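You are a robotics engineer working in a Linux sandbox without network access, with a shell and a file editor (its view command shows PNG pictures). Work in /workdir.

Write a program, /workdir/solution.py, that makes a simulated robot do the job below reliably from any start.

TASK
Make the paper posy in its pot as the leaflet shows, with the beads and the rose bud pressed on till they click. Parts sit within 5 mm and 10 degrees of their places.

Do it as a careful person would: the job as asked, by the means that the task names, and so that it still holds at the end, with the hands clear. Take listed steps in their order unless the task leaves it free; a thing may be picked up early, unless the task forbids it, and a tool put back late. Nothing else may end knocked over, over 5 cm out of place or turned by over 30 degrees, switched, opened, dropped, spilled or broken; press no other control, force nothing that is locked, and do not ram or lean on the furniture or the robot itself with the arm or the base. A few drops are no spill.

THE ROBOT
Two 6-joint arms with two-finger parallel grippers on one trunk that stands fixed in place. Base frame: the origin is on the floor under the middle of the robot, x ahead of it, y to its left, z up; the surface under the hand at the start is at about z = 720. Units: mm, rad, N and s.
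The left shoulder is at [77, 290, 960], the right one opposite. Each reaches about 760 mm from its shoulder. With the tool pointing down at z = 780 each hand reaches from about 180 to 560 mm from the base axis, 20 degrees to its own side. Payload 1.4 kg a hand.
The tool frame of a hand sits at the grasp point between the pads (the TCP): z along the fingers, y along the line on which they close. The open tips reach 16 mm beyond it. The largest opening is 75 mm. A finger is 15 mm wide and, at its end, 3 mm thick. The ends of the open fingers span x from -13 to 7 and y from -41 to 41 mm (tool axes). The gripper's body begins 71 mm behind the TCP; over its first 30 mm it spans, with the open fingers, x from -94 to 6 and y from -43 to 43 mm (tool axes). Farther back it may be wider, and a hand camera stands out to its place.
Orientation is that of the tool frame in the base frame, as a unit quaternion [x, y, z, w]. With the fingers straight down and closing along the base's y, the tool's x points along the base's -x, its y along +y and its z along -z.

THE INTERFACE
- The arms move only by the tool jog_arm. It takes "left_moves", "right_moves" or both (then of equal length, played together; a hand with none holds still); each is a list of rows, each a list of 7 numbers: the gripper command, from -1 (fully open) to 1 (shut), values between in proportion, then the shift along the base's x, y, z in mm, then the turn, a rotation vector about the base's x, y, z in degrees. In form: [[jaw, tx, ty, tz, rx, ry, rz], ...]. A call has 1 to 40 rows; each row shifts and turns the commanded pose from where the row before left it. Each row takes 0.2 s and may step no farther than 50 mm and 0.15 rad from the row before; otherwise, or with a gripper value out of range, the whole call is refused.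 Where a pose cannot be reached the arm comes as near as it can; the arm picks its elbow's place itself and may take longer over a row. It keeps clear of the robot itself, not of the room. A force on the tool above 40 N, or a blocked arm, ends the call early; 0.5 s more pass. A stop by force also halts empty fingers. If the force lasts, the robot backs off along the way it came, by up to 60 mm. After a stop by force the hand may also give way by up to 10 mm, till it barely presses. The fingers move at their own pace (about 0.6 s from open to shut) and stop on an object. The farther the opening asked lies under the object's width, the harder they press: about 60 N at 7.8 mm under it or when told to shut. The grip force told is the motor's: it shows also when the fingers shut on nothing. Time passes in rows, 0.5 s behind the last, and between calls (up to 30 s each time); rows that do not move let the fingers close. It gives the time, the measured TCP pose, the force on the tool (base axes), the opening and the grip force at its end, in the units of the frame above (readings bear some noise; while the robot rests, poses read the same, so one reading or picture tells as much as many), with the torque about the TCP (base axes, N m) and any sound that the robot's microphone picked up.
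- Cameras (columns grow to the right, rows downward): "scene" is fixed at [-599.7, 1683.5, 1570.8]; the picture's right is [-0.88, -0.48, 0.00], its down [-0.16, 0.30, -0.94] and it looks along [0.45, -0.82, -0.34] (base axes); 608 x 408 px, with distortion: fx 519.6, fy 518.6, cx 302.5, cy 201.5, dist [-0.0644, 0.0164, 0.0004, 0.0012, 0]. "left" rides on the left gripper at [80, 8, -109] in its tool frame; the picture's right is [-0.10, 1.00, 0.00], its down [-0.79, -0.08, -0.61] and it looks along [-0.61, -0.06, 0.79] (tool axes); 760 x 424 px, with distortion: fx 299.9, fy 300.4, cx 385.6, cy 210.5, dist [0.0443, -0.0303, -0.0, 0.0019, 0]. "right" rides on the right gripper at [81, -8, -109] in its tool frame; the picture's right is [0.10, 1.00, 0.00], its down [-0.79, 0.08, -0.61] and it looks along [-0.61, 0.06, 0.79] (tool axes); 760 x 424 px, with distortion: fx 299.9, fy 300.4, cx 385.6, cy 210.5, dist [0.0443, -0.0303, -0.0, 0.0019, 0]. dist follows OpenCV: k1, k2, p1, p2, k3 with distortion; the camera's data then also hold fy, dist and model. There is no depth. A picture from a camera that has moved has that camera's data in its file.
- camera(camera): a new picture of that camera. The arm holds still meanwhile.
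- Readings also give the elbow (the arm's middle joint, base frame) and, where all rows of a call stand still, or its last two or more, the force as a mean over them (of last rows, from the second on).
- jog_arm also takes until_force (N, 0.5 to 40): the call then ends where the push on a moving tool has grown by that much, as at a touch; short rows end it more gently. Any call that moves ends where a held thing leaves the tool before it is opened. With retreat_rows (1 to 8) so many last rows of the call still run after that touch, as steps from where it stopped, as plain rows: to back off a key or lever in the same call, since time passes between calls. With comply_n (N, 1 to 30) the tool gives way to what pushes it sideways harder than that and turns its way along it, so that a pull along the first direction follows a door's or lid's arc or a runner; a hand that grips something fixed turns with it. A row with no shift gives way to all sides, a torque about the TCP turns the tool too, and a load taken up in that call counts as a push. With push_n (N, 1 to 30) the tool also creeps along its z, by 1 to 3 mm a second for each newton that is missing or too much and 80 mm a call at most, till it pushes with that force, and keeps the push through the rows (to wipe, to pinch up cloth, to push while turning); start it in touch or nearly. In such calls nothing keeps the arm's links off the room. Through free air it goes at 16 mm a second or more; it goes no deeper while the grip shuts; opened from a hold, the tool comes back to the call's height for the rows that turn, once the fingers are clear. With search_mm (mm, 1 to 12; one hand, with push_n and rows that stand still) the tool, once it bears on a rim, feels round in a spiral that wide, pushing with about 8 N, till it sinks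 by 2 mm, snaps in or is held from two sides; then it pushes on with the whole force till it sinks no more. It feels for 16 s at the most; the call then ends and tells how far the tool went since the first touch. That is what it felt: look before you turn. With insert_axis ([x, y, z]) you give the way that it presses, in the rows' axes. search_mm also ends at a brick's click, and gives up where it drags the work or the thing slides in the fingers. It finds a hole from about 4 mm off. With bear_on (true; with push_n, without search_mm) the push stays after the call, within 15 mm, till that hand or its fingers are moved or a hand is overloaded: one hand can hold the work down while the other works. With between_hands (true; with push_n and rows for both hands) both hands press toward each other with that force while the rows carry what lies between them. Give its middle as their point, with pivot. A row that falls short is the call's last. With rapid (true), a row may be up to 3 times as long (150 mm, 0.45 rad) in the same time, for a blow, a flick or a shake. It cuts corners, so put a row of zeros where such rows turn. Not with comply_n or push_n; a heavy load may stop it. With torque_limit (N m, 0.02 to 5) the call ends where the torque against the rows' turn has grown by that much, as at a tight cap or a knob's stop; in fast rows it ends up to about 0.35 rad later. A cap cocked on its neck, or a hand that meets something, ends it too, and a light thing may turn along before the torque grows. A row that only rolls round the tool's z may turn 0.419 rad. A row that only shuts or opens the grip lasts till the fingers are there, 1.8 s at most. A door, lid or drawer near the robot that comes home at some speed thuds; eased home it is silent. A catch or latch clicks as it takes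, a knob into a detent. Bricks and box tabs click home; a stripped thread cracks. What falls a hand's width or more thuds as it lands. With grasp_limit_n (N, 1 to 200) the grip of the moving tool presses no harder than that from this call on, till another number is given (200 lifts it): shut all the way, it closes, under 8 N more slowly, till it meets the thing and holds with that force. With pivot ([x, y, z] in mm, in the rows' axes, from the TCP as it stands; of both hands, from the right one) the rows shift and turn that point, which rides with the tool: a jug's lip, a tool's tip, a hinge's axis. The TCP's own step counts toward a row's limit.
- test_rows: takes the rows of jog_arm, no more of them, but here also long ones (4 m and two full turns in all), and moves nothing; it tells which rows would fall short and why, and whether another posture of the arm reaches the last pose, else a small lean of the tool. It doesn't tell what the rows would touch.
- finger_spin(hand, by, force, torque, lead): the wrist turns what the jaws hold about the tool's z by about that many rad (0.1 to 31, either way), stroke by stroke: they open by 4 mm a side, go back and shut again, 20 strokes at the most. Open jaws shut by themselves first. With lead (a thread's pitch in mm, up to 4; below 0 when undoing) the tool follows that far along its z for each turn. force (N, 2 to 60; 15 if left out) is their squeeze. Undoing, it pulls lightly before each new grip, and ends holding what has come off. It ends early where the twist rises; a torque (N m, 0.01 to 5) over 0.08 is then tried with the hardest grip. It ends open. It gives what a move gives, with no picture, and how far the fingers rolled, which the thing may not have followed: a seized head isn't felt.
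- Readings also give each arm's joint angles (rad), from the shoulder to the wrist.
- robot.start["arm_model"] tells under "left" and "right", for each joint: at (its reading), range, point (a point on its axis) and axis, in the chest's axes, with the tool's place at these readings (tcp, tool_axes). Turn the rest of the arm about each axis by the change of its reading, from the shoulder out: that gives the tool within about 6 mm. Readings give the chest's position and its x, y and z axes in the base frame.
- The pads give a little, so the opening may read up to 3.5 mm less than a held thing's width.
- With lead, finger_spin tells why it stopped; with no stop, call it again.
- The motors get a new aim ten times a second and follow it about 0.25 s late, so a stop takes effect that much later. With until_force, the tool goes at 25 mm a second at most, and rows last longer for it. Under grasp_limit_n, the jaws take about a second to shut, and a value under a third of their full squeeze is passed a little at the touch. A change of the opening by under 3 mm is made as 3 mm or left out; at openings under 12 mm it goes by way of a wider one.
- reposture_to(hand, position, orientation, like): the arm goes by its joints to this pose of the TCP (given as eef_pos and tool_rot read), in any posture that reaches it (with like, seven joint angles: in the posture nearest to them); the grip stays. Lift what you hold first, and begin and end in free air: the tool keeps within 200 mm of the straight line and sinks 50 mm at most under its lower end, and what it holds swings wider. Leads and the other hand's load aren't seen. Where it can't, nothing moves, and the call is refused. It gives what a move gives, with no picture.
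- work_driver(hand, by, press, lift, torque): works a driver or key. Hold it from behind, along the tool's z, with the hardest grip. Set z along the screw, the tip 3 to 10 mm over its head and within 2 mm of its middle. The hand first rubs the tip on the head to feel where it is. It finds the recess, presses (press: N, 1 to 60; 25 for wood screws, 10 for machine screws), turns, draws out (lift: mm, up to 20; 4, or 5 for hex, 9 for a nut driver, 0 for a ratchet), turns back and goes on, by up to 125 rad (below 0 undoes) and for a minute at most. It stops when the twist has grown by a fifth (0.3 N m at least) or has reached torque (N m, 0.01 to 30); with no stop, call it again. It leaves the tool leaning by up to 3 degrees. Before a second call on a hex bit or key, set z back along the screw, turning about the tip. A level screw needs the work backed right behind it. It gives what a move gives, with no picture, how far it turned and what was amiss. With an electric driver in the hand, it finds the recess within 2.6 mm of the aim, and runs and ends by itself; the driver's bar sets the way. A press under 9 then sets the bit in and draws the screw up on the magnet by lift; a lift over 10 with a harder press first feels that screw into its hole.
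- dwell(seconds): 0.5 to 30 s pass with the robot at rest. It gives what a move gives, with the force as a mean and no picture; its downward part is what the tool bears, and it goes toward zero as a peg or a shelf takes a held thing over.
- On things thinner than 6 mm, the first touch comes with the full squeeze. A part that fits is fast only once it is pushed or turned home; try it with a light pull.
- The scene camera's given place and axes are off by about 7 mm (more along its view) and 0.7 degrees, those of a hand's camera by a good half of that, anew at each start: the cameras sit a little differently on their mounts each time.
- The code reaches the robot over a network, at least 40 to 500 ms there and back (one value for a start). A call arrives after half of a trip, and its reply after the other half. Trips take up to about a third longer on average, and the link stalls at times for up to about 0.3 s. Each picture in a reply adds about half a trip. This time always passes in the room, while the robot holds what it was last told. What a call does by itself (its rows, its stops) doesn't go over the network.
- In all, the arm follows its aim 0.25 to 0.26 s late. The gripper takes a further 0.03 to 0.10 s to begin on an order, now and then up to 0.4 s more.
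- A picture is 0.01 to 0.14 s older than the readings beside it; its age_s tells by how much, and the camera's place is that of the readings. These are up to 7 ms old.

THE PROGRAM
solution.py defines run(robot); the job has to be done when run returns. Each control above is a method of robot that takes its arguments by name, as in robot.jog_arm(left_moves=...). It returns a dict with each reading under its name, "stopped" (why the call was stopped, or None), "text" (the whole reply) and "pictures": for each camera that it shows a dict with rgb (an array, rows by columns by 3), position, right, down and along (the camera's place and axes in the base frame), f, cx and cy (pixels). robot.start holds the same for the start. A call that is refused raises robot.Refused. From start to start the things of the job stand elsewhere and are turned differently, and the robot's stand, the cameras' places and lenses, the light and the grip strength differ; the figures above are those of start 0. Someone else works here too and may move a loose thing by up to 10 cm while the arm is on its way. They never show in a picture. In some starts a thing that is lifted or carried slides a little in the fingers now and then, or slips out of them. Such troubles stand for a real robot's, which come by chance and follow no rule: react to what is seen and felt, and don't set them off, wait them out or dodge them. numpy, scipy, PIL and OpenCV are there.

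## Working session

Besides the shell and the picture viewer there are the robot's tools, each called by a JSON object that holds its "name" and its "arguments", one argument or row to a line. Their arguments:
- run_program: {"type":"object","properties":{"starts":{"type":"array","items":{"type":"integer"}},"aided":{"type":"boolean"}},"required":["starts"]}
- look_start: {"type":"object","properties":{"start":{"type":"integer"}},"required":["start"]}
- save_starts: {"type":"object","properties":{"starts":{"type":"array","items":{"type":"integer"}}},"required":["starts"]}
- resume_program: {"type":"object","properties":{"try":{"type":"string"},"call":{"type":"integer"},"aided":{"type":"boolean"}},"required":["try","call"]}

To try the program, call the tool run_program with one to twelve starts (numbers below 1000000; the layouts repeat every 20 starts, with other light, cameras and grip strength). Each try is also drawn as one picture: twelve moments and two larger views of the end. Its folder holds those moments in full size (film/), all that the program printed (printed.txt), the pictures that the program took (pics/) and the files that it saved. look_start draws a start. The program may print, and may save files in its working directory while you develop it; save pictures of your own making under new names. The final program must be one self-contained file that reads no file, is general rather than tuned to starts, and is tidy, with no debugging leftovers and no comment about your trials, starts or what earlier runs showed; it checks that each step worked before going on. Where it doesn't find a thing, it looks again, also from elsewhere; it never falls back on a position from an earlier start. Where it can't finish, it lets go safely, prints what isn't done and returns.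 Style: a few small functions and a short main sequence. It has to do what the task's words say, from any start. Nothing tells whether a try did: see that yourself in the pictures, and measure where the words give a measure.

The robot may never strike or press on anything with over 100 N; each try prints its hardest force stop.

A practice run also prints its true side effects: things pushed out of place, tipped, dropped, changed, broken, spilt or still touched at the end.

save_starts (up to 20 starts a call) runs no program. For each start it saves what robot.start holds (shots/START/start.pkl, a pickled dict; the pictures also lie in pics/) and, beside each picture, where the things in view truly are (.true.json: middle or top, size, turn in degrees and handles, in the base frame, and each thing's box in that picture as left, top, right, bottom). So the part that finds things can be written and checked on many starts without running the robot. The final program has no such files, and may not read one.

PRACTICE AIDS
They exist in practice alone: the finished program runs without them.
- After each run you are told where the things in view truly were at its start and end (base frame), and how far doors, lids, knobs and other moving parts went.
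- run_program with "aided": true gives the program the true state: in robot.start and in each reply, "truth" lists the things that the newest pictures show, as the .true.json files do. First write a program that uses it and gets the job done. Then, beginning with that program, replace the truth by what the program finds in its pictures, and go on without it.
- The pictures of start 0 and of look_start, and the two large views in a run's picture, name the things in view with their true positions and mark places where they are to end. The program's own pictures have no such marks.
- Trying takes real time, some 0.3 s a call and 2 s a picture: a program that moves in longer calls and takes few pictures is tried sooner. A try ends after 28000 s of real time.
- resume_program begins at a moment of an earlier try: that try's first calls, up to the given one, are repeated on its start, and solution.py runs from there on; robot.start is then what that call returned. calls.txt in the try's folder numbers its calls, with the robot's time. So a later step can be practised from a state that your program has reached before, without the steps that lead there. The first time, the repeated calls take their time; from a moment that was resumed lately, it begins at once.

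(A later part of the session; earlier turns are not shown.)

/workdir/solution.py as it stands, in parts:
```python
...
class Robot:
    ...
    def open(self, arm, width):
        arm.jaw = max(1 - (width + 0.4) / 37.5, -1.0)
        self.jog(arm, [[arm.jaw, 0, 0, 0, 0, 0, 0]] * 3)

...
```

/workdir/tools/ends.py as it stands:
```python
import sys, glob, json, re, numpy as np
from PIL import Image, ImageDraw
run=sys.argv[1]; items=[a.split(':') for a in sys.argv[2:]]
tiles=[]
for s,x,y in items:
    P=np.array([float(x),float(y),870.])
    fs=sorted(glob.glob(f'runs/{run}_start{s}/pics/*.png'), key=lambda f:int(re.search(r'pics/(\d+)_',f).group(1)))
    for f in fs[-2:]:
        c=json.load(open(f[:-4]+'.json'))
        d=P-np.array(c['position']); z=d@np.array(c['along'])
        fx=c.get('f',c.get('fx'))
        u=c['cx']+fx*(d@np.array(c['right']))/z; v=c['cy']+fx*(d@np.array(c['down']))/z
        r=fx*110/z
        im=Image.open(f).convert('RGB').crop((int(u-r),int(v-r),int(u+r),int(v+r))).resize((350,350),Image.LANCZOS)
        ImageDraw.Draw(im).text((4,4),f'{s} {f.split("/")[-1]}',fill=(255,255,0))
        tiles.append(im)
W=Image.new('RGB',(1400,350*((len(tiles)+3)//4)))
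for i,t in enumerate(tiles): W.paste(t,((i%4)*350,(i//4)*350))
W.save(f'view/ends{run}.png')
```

{"name": "run_program", "arguments": {
  "starts": [86,88,89,90,91]
}}

```text
start 86: the program ran to its end; ended at 1906 s after 915 calls; force stops 0; side effects: none; picture: runs/043_start86/film.png
truly, at the start (base frame, mm): posy pot middle [521.0, -175.0, 763.0], turned -84.0 degrees; paper leaf middle [489.0, -307.0, 782.0], turned 0.0 degrees; paper leaf middle [489.0, -373.0, 782.0], turned 0.0 degrees; paper leaf middle [489.0, -439.0, 782.0], turned 0.0 degrees; short stem middle [490.0, 102.0, 770.0], turned -90.0 degrees; star flower middle [386.0, -6.0, 728.0], turned 40.0 degrees; short stem middle [490.0, 52.0, 770.0], turned -90.0 degrees; star flower middle [401.0, -199.0, 728.0], turned 118.0 degrees; short stem middle [490.0, 2.0, 770.0], turned -90.0 degrees; star flower middle [430.0, -445.0, 728.0], turned 119.0 degrees; long stem middle [490.0, -48.0, 791.0], turned -90.0 degrees; rose calyx middle [380.0, 120.0, 725.0], turned -53.0 degrees; large petal cup middle [272.0, -21.0, 733.0], turned 175.0 degrees; middle petal cup middle [399.0, -101.0, 733.0], turned 74.0 degrees; small petal cup middle [335.0, -169.0, 732.0], turned -112.0 degrees; yellow bead middle [552.0, -49.0, 727.0], turned 13.0 degrees
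truly, at the end (base frame, mm): posy pot middle [376.0, -70.0, 763.0], turned -113.0 degrees; paper leaf middle [431.0, -29.0, 821.0], turned 37.0 degrees; paper leaf middle [313.0, -42.0, 821.0], turned 157.0 degrees; paper leaf middle [384.0, -138.0, 821.0], turned 97.0 degrees; short stem middle [371.0, -31.0, 823.0], turned 9.0 degrees; star flower middle [369.0, -14.0, 858.0], turned -72.0 degrees; short stem middle [345.0, -93.0, 823.0], turned 157.0 degrees; star flower middle [331.0, -104.0, 858.0], turned -15.0 degrees; short stem middle [411.0, -86.0, 823.0], turned -68.0 degrees; star flower middle [427.0, -93.0, 858.0], turned 96.0 degrees; long stem middle [374.0, -70.0, 848.0], turned -103.0 degrees; rose calyx middle [375.0, -70.0, 890.0], turned 31.0 degrees; large petal cup middle [373.0, -70.0, 902.0], turned -135.0 degrees; middle petal cup middle [373.0, -70.0, 906.0], turned -10.0 degrees; small petal cup middle [373.0, -70.0, 910.0], turned 88.0 degrees; yellow bead middle [330.0, -104.0, 862.0], turned 174.0 degrees
At 1442 s: the calyx has turned in the fingers.
The posy is finished.

start 88: the program ran to its end; ended at 1563 s after 827 calls; force stops 0; side effects: none; picture: runs/043_start88/film.png
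truly, at the start (base frame, mm): posy pot middle [503.0, -96.0, 763.0], turned -168.0 degrees; paper leaf middle [489.0, -207.0, 782.0], turned 0.0 degrees; paper leaf middle [489.0, -273.0, 782.0], turned 0.0 degrees; paper leaf middle [489.0, -339.0, 782.0], turned 0.0 degrees; short stem middle [490.0, 202.0, 770.0], turned -90.0 degrees; star flower middle [545.0, -363.0, 728.0], turned -78.0 degrees; short stem middle [490.0, 152.0, 770.0], turned -90.0 degrees; star flower middle [353.0, -364.0, 728.0], turned -122.0 degrees; short stem middle [490.0, 102.0, 770.0], turned -90.0 degrees; star flower middle [442.0, -331.0, 728.0], turned 114.0 degrees; long stem middle [490.0, 52.0, 791.0], turned -90.0 degrees; rose calyx middle [392.0, 169.0, 725.0], turned -32.0 degrees; large petal cup middle [339.0, 58.0, 733.0], turned -177.0 degrees; middle petal cup middle [364.0, -94.0, 733.0], turned -152.0 degrees; small petal cup middle [385.0, -252.0, 732.0], turned 8.0 degrees; yellow bead middle [543.0, 86.0, 727.0], turned -94.0 degrees
truly, at the end (base frame, mm): posy pot middle [377.0, -89.0, 763.0], turned 3.0 degrees; paper leaf middle [435.0, -52.0, 821.0], turned 33.0 degrees; paper leaf middle [382.0, -158.0, 821.0], turned 93.0 degrees; paper leaf middle [315.0, -58.0, 821.0], turned -27.0 degrees; short stem middle [375.0, -50.0, 823.0], turned 2.0 degrees; star flower middle [426.0, -115.0, 858.0], turned -24.0 degrees; short stem middle [344.0, -110.0, 823.0], turned 179.0 degrees; star flower middle [330.0, -119.0, 858.0], turned -172.0 degrees; short stem middle [411.0, -107.0, 823.0], turned -122.0 degrees; star flower middle [374.0, -33.0, 858.0], turned 86.0 degrees; long stem middle [377.0, -89.0, 848.0], turned -120.0 degrees; rose calyx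 middle [378.0, -91.0, 890.0], turned -85.0 degrees; large petal cup middle [377.0, -89.0, 902.0], turned 174.0 degrees; middle petal cup middle [377.0, -89.0, 906.0], turned -116.0 degrees; small petal cup middle [377.0, -89.0, 909.0], turned 159.0 degrees; yellow bead middle [374.0, -32.0, 862.0], turned -129.0 degrees
At 983 s: the left arm can't reach that far.
The posy is finished.

start 89: the program ran to its end; ended at 1562 s after 836 calls; force stops 0; side effects: none; picture: runs/043_start89/film.png
truly, at the start (base frame, mm): posy pot middle [641.0, -493.0, 763.0], turned -148.0 degrees; paper leaf middle [539.0, -307.0, 782.0], turned 0.0 degrees; paper leaf middle [539.0, -373.0, 782.0], turned 0.0 degrees; paper leaf middle [539.0, -439.0, 782.0], turned 0.0 degrees; short stem middle [540.0, 102.0, 770.0], turned -90.0 degrees; star flower middle [372.0, -65.0, 728.0], turned -141.0 degrees; short stem middle [540.0, 52.0, 770.0], turned -90.0 degrees; star flower middle [550.0, -209.0, 728.0], turned 171.0 degrees; short stem middle [540.0, 2.0, 770.0], turned -90.0 degrees; star flower middle [467.0, -370.0, 728.0], turned 127.0 degrees; long stem middle [540.0, -48.0, 791.0], turned -90.0 degrees; rose calyx middle [447.0, 75.0, 725.0], turned 122.0 degrees; large petal cup middle [357.0, 113.0, 733.0], turned -15.0 degrees; middle petal cup middle [591.0, -15.0, 733.0], turned 171.0 degrees; small petal cup middle [388.0, -358.0, 732.0], turned -118.0 degrees; yellow bead middle [440.0, -215.0, 727.0], turned -20.0 degrees
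truly, at the end (base frame, mm): posy pot middle [395.0, -90.0, 763.0], turned 2.0 degrees; paper leaf middle [400.0, -159.0, 821.0], turned 92.0 degrees; paper leaf middle [454.0, -54.0, 821.0], turned 32.0 degrees; paper leaf middle [335.0, -58.0, 821.0], turned 152.0 degrees; short stem middle [394.0, -51.0, 823.0], turned 143.0 degrees; star flower middle [394.0, -34.0, 858.0], turned -92.0 degrees; short stem middle [363.0, -111.0, 823.0], turned -145.0 degrees; star flower middle [445.0, -117.0, 858.0], turned 160.0 degrees; short stem middle [430.0, -108.0, 823.0], turned -97.0 degrees; star flower middle [348.0, -120.0, 858.0], turned 35.0 degrees; long stem middle [395.0, -89.0, 848.0], turned 166.0 degrees; rose calyx middle [395.0, -86.0, 890.0], turned 75.0 degrees; large petal cup middle [394.0, -87.0, 902.0], turned -33.0 degrees; middle petal cup middle [394.0, -87.0, 906.0], turned 85.0 degrees; small petal cup middle [394.0, -87.0, 910.0], turned -96.0 degrees; yellow bead middle [347.0, -121.0, 862.0], turned 27.0 degrees
At 1088 s: the fingers missed the stem.
The posy is finished.

start 90: the program ran to its end; ended at 1853 s after 1009 calls; force stops 0; side effects: none; picture: runs/043_start90/film.png
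truly, at the start (base frame, mm): posy pot middle [635.0, -415.0, 763.0], turned -105.0 degrees; paper leaf middle [489.0, -257.0, 782.0], turned 0.0 degrees; paper leaf middle [489.0, -323.0, 782.0], turned 0.0 degrees; paper leaf middle [489.0, -389.0, 782.0], turned 0.0 degrees; short stem middle [490.0, 152.0, 770.0], turned -90.0 degrees; star flower middle [468.0, -154.0, 728.0], turned -164.0 degrees; short stem middle [490.0, 102.0, 770.0], turned -90.0 degrees; star flower middle [344.0, -159.0, 728.0], turned -44.0 degrees; short stem middle [490.0, 52.0, 770.0], turned -90.0 degrees; star flower middle [307.0, -263.0, 728.0], turned 63.0 degrees; long stem middle [490.0, 2.0, 791.0], turned -90.0 degrees; rose calyx middle [312.0, -82.0, 725.0], turned -83.0 degrees; large petal cup middle [304.0, 25.0, 733.0], turned -94.0 degrees; middle petal cup middle [320.0, 100.0, 733.0], turned -171.0 degrees; small petal cup middle [544.0, -236.0, 732.0], turned -141.0 degrees; yellow bead middle [397.0, 63.0, 727.0], turned -88.0 degrees
truly, at the end (base frame, mm): posy pot middle [396.0, -82.0, 763.0], turned 6.0 degrees; paper leaf middle [405.0, -150.0, 821.0], turned 96.0 degrees; paper leaf middle [452.0, -41.0, 821.0], turned 36.0 degrees; paper leaf middle [333.0, -53.0, 821.0], turned -24.0 degrees; short stem middle [392.0, -43.0, 823.0], turned 12.0 degrees; star flower middle [351.0, -115.0, 858.0], turned 160.0 degrees; short stem middle [365.0, -105.0, 823.0], turned -177.0 degrees; star flower middle [448.0, -104.0, 859.0], turned -76.0 degrees; short stem middle [432.0, -97.0, 824.0], turned -108.0 degrees; star flower middle [390.0, -26.0, 858.0], turned 112.0 degrees; long stem middle [396.0, -82.0, 848.0], turned 175.0 degrees; rose calyx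 middle [396.0, -84.0, 890.0], turned -93.0 degrees; large petal cup middle [396.0, -81.0, 902.0], turned 136.0 degrees; middle petal cup middle [396.0, -81.0, 906.0], turned 84.0 degrees; small petal cup middle [397.0, -81.0, 909.0], turned -100.0 degrees; yellow bead middle [350.0, -115.0, 862.0], turned 34.0 degrees
At 122 s: the calyx isn't where it should be.
At 315 s: the fingers missed the pot.
The posy is finished.

start 91: the program ran to its end; ended at 1659 s after 852 calls; force stops 0; side effects: none; picture: runs/043_start91/film.png
truly, at the start (base frame, mm): posy pot middle [554.0, -94.0, 763.0], turned 93.0 degrees; paper leaf middle [539.0, -207.0, 782.0], turned 0.0 degrees; paper leaf middle [539.0, -273.0, 782.0], turned 0.0 degrees; paper leaf middle [539.0, -339.0, 782.0], turned 0.0 degrees; short stem middle [540.0, 202.0, 770.0], turned -90.0 degrees; star flower middle [377.0, 35.0, 728.0], turned -13.0 degrees; short stem middle [540.0, 152.0, 770.0], turned -90.0 degrees; star flower middle [378.0, -280.0, 728.0], turned -139.0 degrees; short stem middle [540.0, 102.0, 770.0], turned -90.0 degrees; star flower middle [387.0, -366.0, 728.0], turned -177.0 degrees; long stem middle [540.0, 52.0, 791.0], turned -90.0 degrees; rose calyx middle [366.0, 114.0, 725.0], turned 44.0 degrees; large petal cup middle [347.0, -56.0, 733.0], turned 81.0 degrees; middle petal cup middle [474.0, 15.0, 733.0], turned 90.0 degrees; small petal cup middle [452.0, -234.0, 732.0], turned -132.0 degrees; yellow bead middle [458.0, -37.0, 727.0], turned -10.0 degrees
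truly, at the end (base frame, mm): posy pot middle [400.0, -102.0, 763.0], turned 0.0 degrees; paper leaf middle [460.0, -68.0, 821.0], turned 30.0 degrees; paper leaf middle [342.0, -66.0, 821.0], turned 150.0 degrees; paper leaf middle [400.0, -171.0, 821.0], turned -90.0 degrees; short stem middle [401.0, -63.0, 823.0], turned -2.0 degrees; star flower middle [401.0, -46.0, 858.0], turned -149.0 degrees; short stem middle [367.0, -121.0, 823.0], turned 162.0 degrees; star flower middle [449.0, -130.0, 858.0], turned -94.0 degrees; short stem middle [434.0, -122.0, 823.0], turned -123.0 degrees; star flower middle [352.0, -130.0, 858.0], turned 99.0 degrees; long stem middle [400.0, -102.0, 848.0], turned -121.0 degrees; rose calyx middle [403.0, -101.0, 890.0], turned 33.0 degrees; large petal cup middle [400.0, -103.0, 902.0], turned 102.0 degrees; middle petal cup middle [401.0, -102.0, 906.0], turned 90.0 degrees; small petal cup middle [400.0, -102.0, 909.0], turned -132.0 degrees; yellow bead middle [450.0, -131.0, 862.0], turned -52.0 degrees
At 634 s: the fingers missed the stem.
The posy is finished.
```

```bash
cd /workdir; cmp solution.py dev/saved/final_042.py && echo same; export OMP_NUM_THREADS=1; python tools/ends.py 042 78:398:-37 81:386:-68 84:398:-103 97:397:-105; python tools/ends.py 043 86:376:-70 88:377:-89 89:395:-90 90:396:-82 91:400:-102; python tools/strip_pics.py runs/042_start83 200 250 424,-229,734 45 195; cp view/strip.png view/a.png; python tools/strip_pics.py runs/042_start120 1195 1295 490,2,800 90 195; python - <<'E'
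from PIL import Image
a,b=Image.open('view/a.png'),Image.open('view/strip.png')
W=Image.new('RGB',(1560,a.height+b.height)); W.paste(a,(0,0)); W.paste(b,(0,a.height)); W.save('view/fails.png')
E
```

```text
same
6
7
```

View /workdir/view/ends042.png

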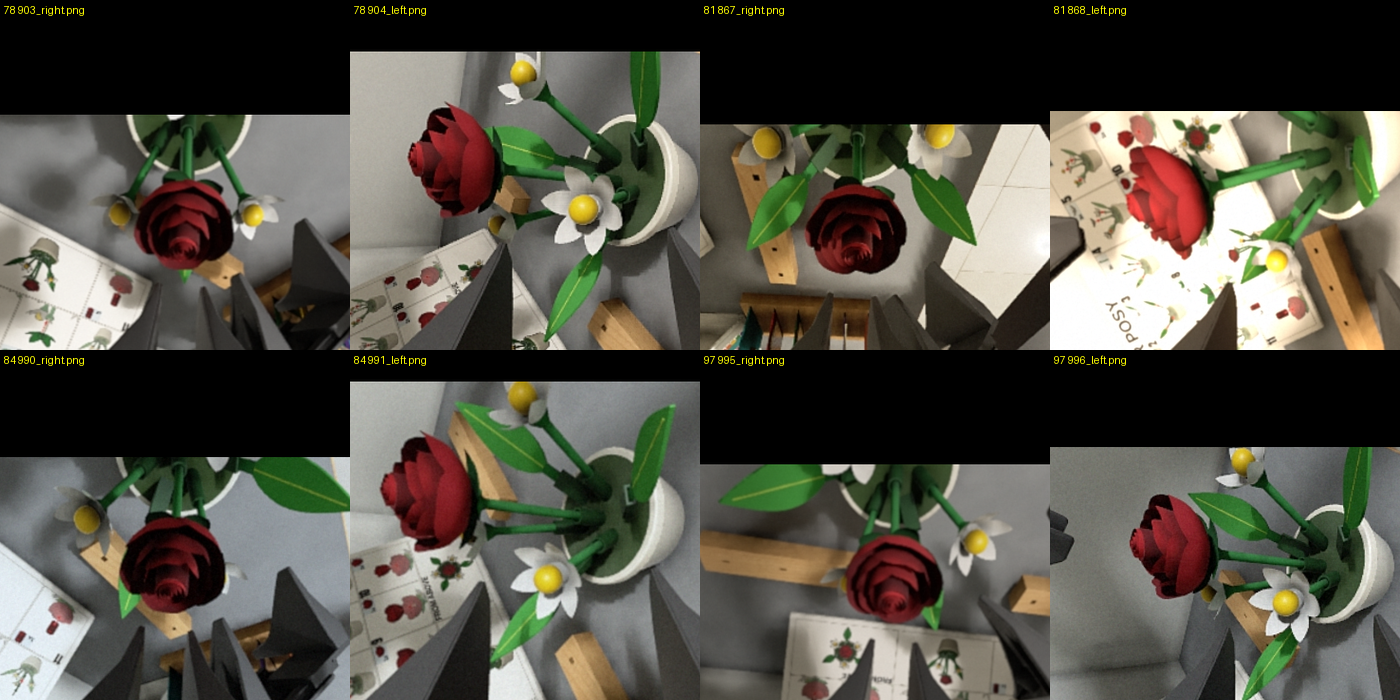

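View /workdir/view/ends043.png

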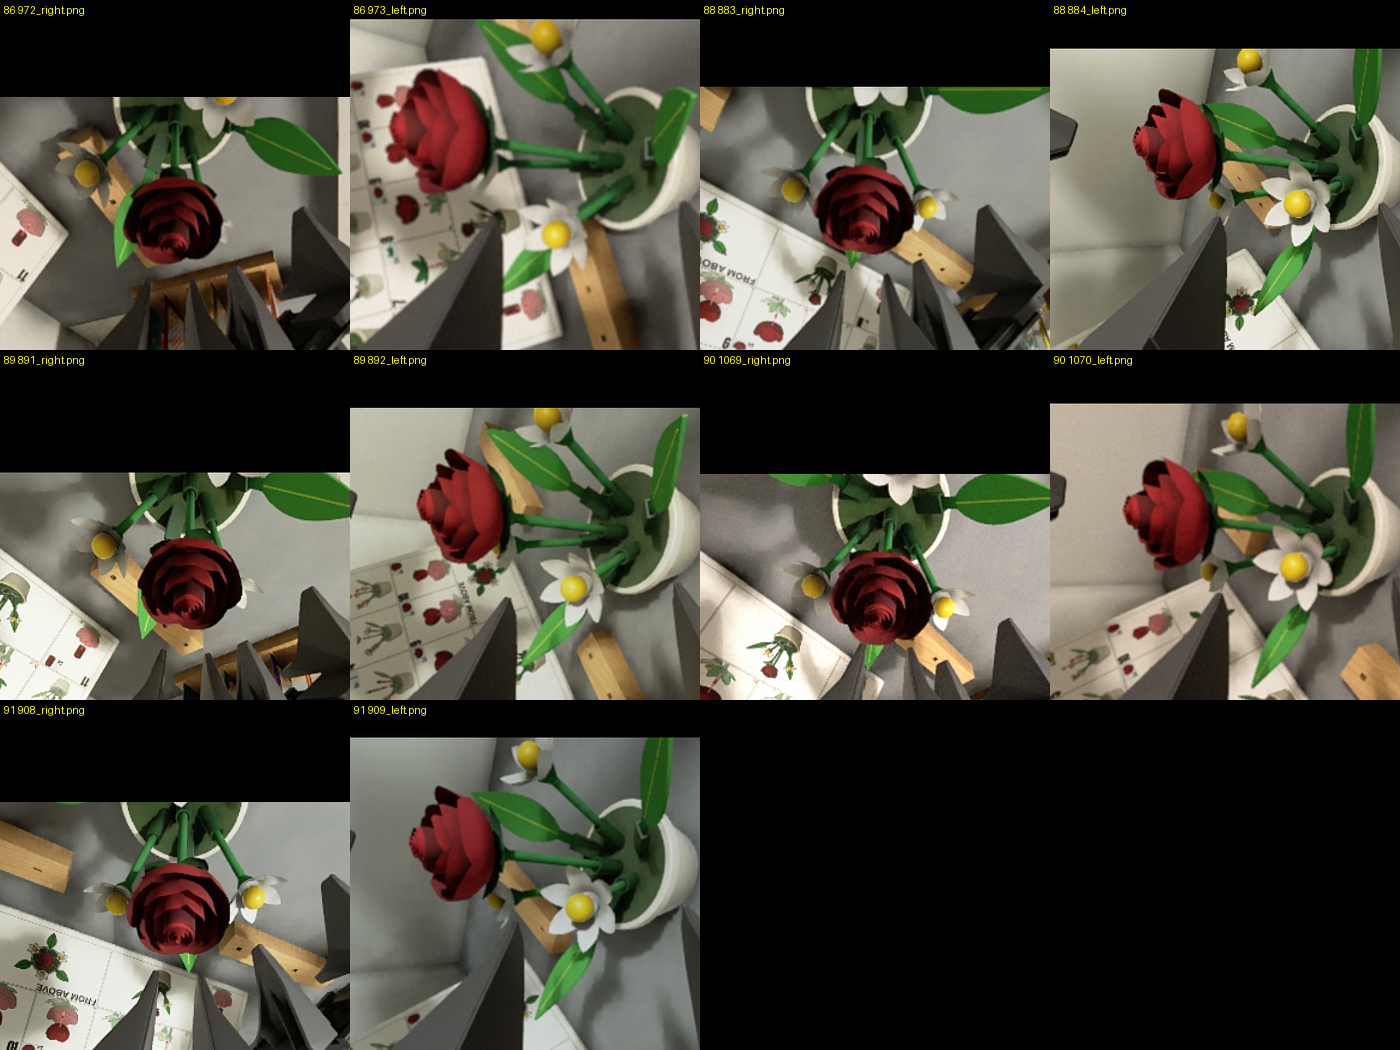

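View /workdir/view/fails.png

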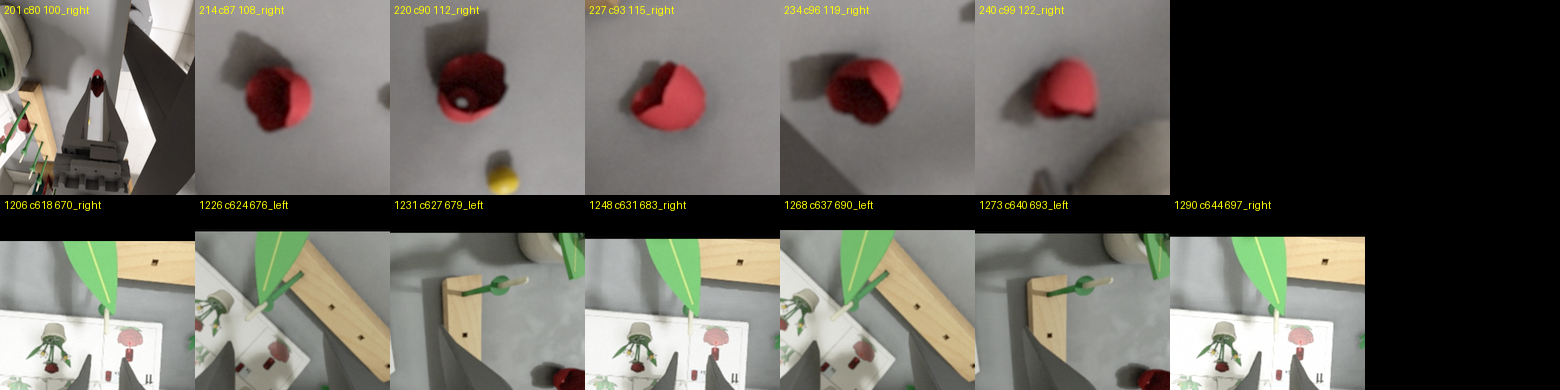

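```bash
cd /workdir; cmp solution.py runs/043_start91/solution.py && cmp solution.py runs/042_start78/solution.py && echo "solution.py is the file that was tried"; grep -n -E "^import|^from" solution.py; grep -n -i -E "[^.f] ?open\(|pickle|imwrite|\.save\(|truth|debug|trial|start [0-9]" solution.py; grep -n "print(" solution.py | cut -c1-130
```

```text
solution.py is the file that was tried
2:import contextlib
3:import copy
4:import functools
5:import itertools
7:import cv2
8:import numpy as np
9:from scipy.linalg import block_diag
10:from scipy.sparse import bsr_matrix, coo_matrix
11:from scipy.sparse.csgraph import connected_components
12:from scipy.spatial import cKDTree
13:from scipy.spatial.transform import Rotation
656:    def open(self, arm, width):
2257:        print(f"At {scene.robot.time:.0f} s: {trouble}.")
2407:    print(f"Not in place: {', '.join(missing)}." if missing else "The posy is finished.")
2414:        print(f"Nothing is done: {trouble}.")
2421:        print(f"Stopped: {trouble}.")
```

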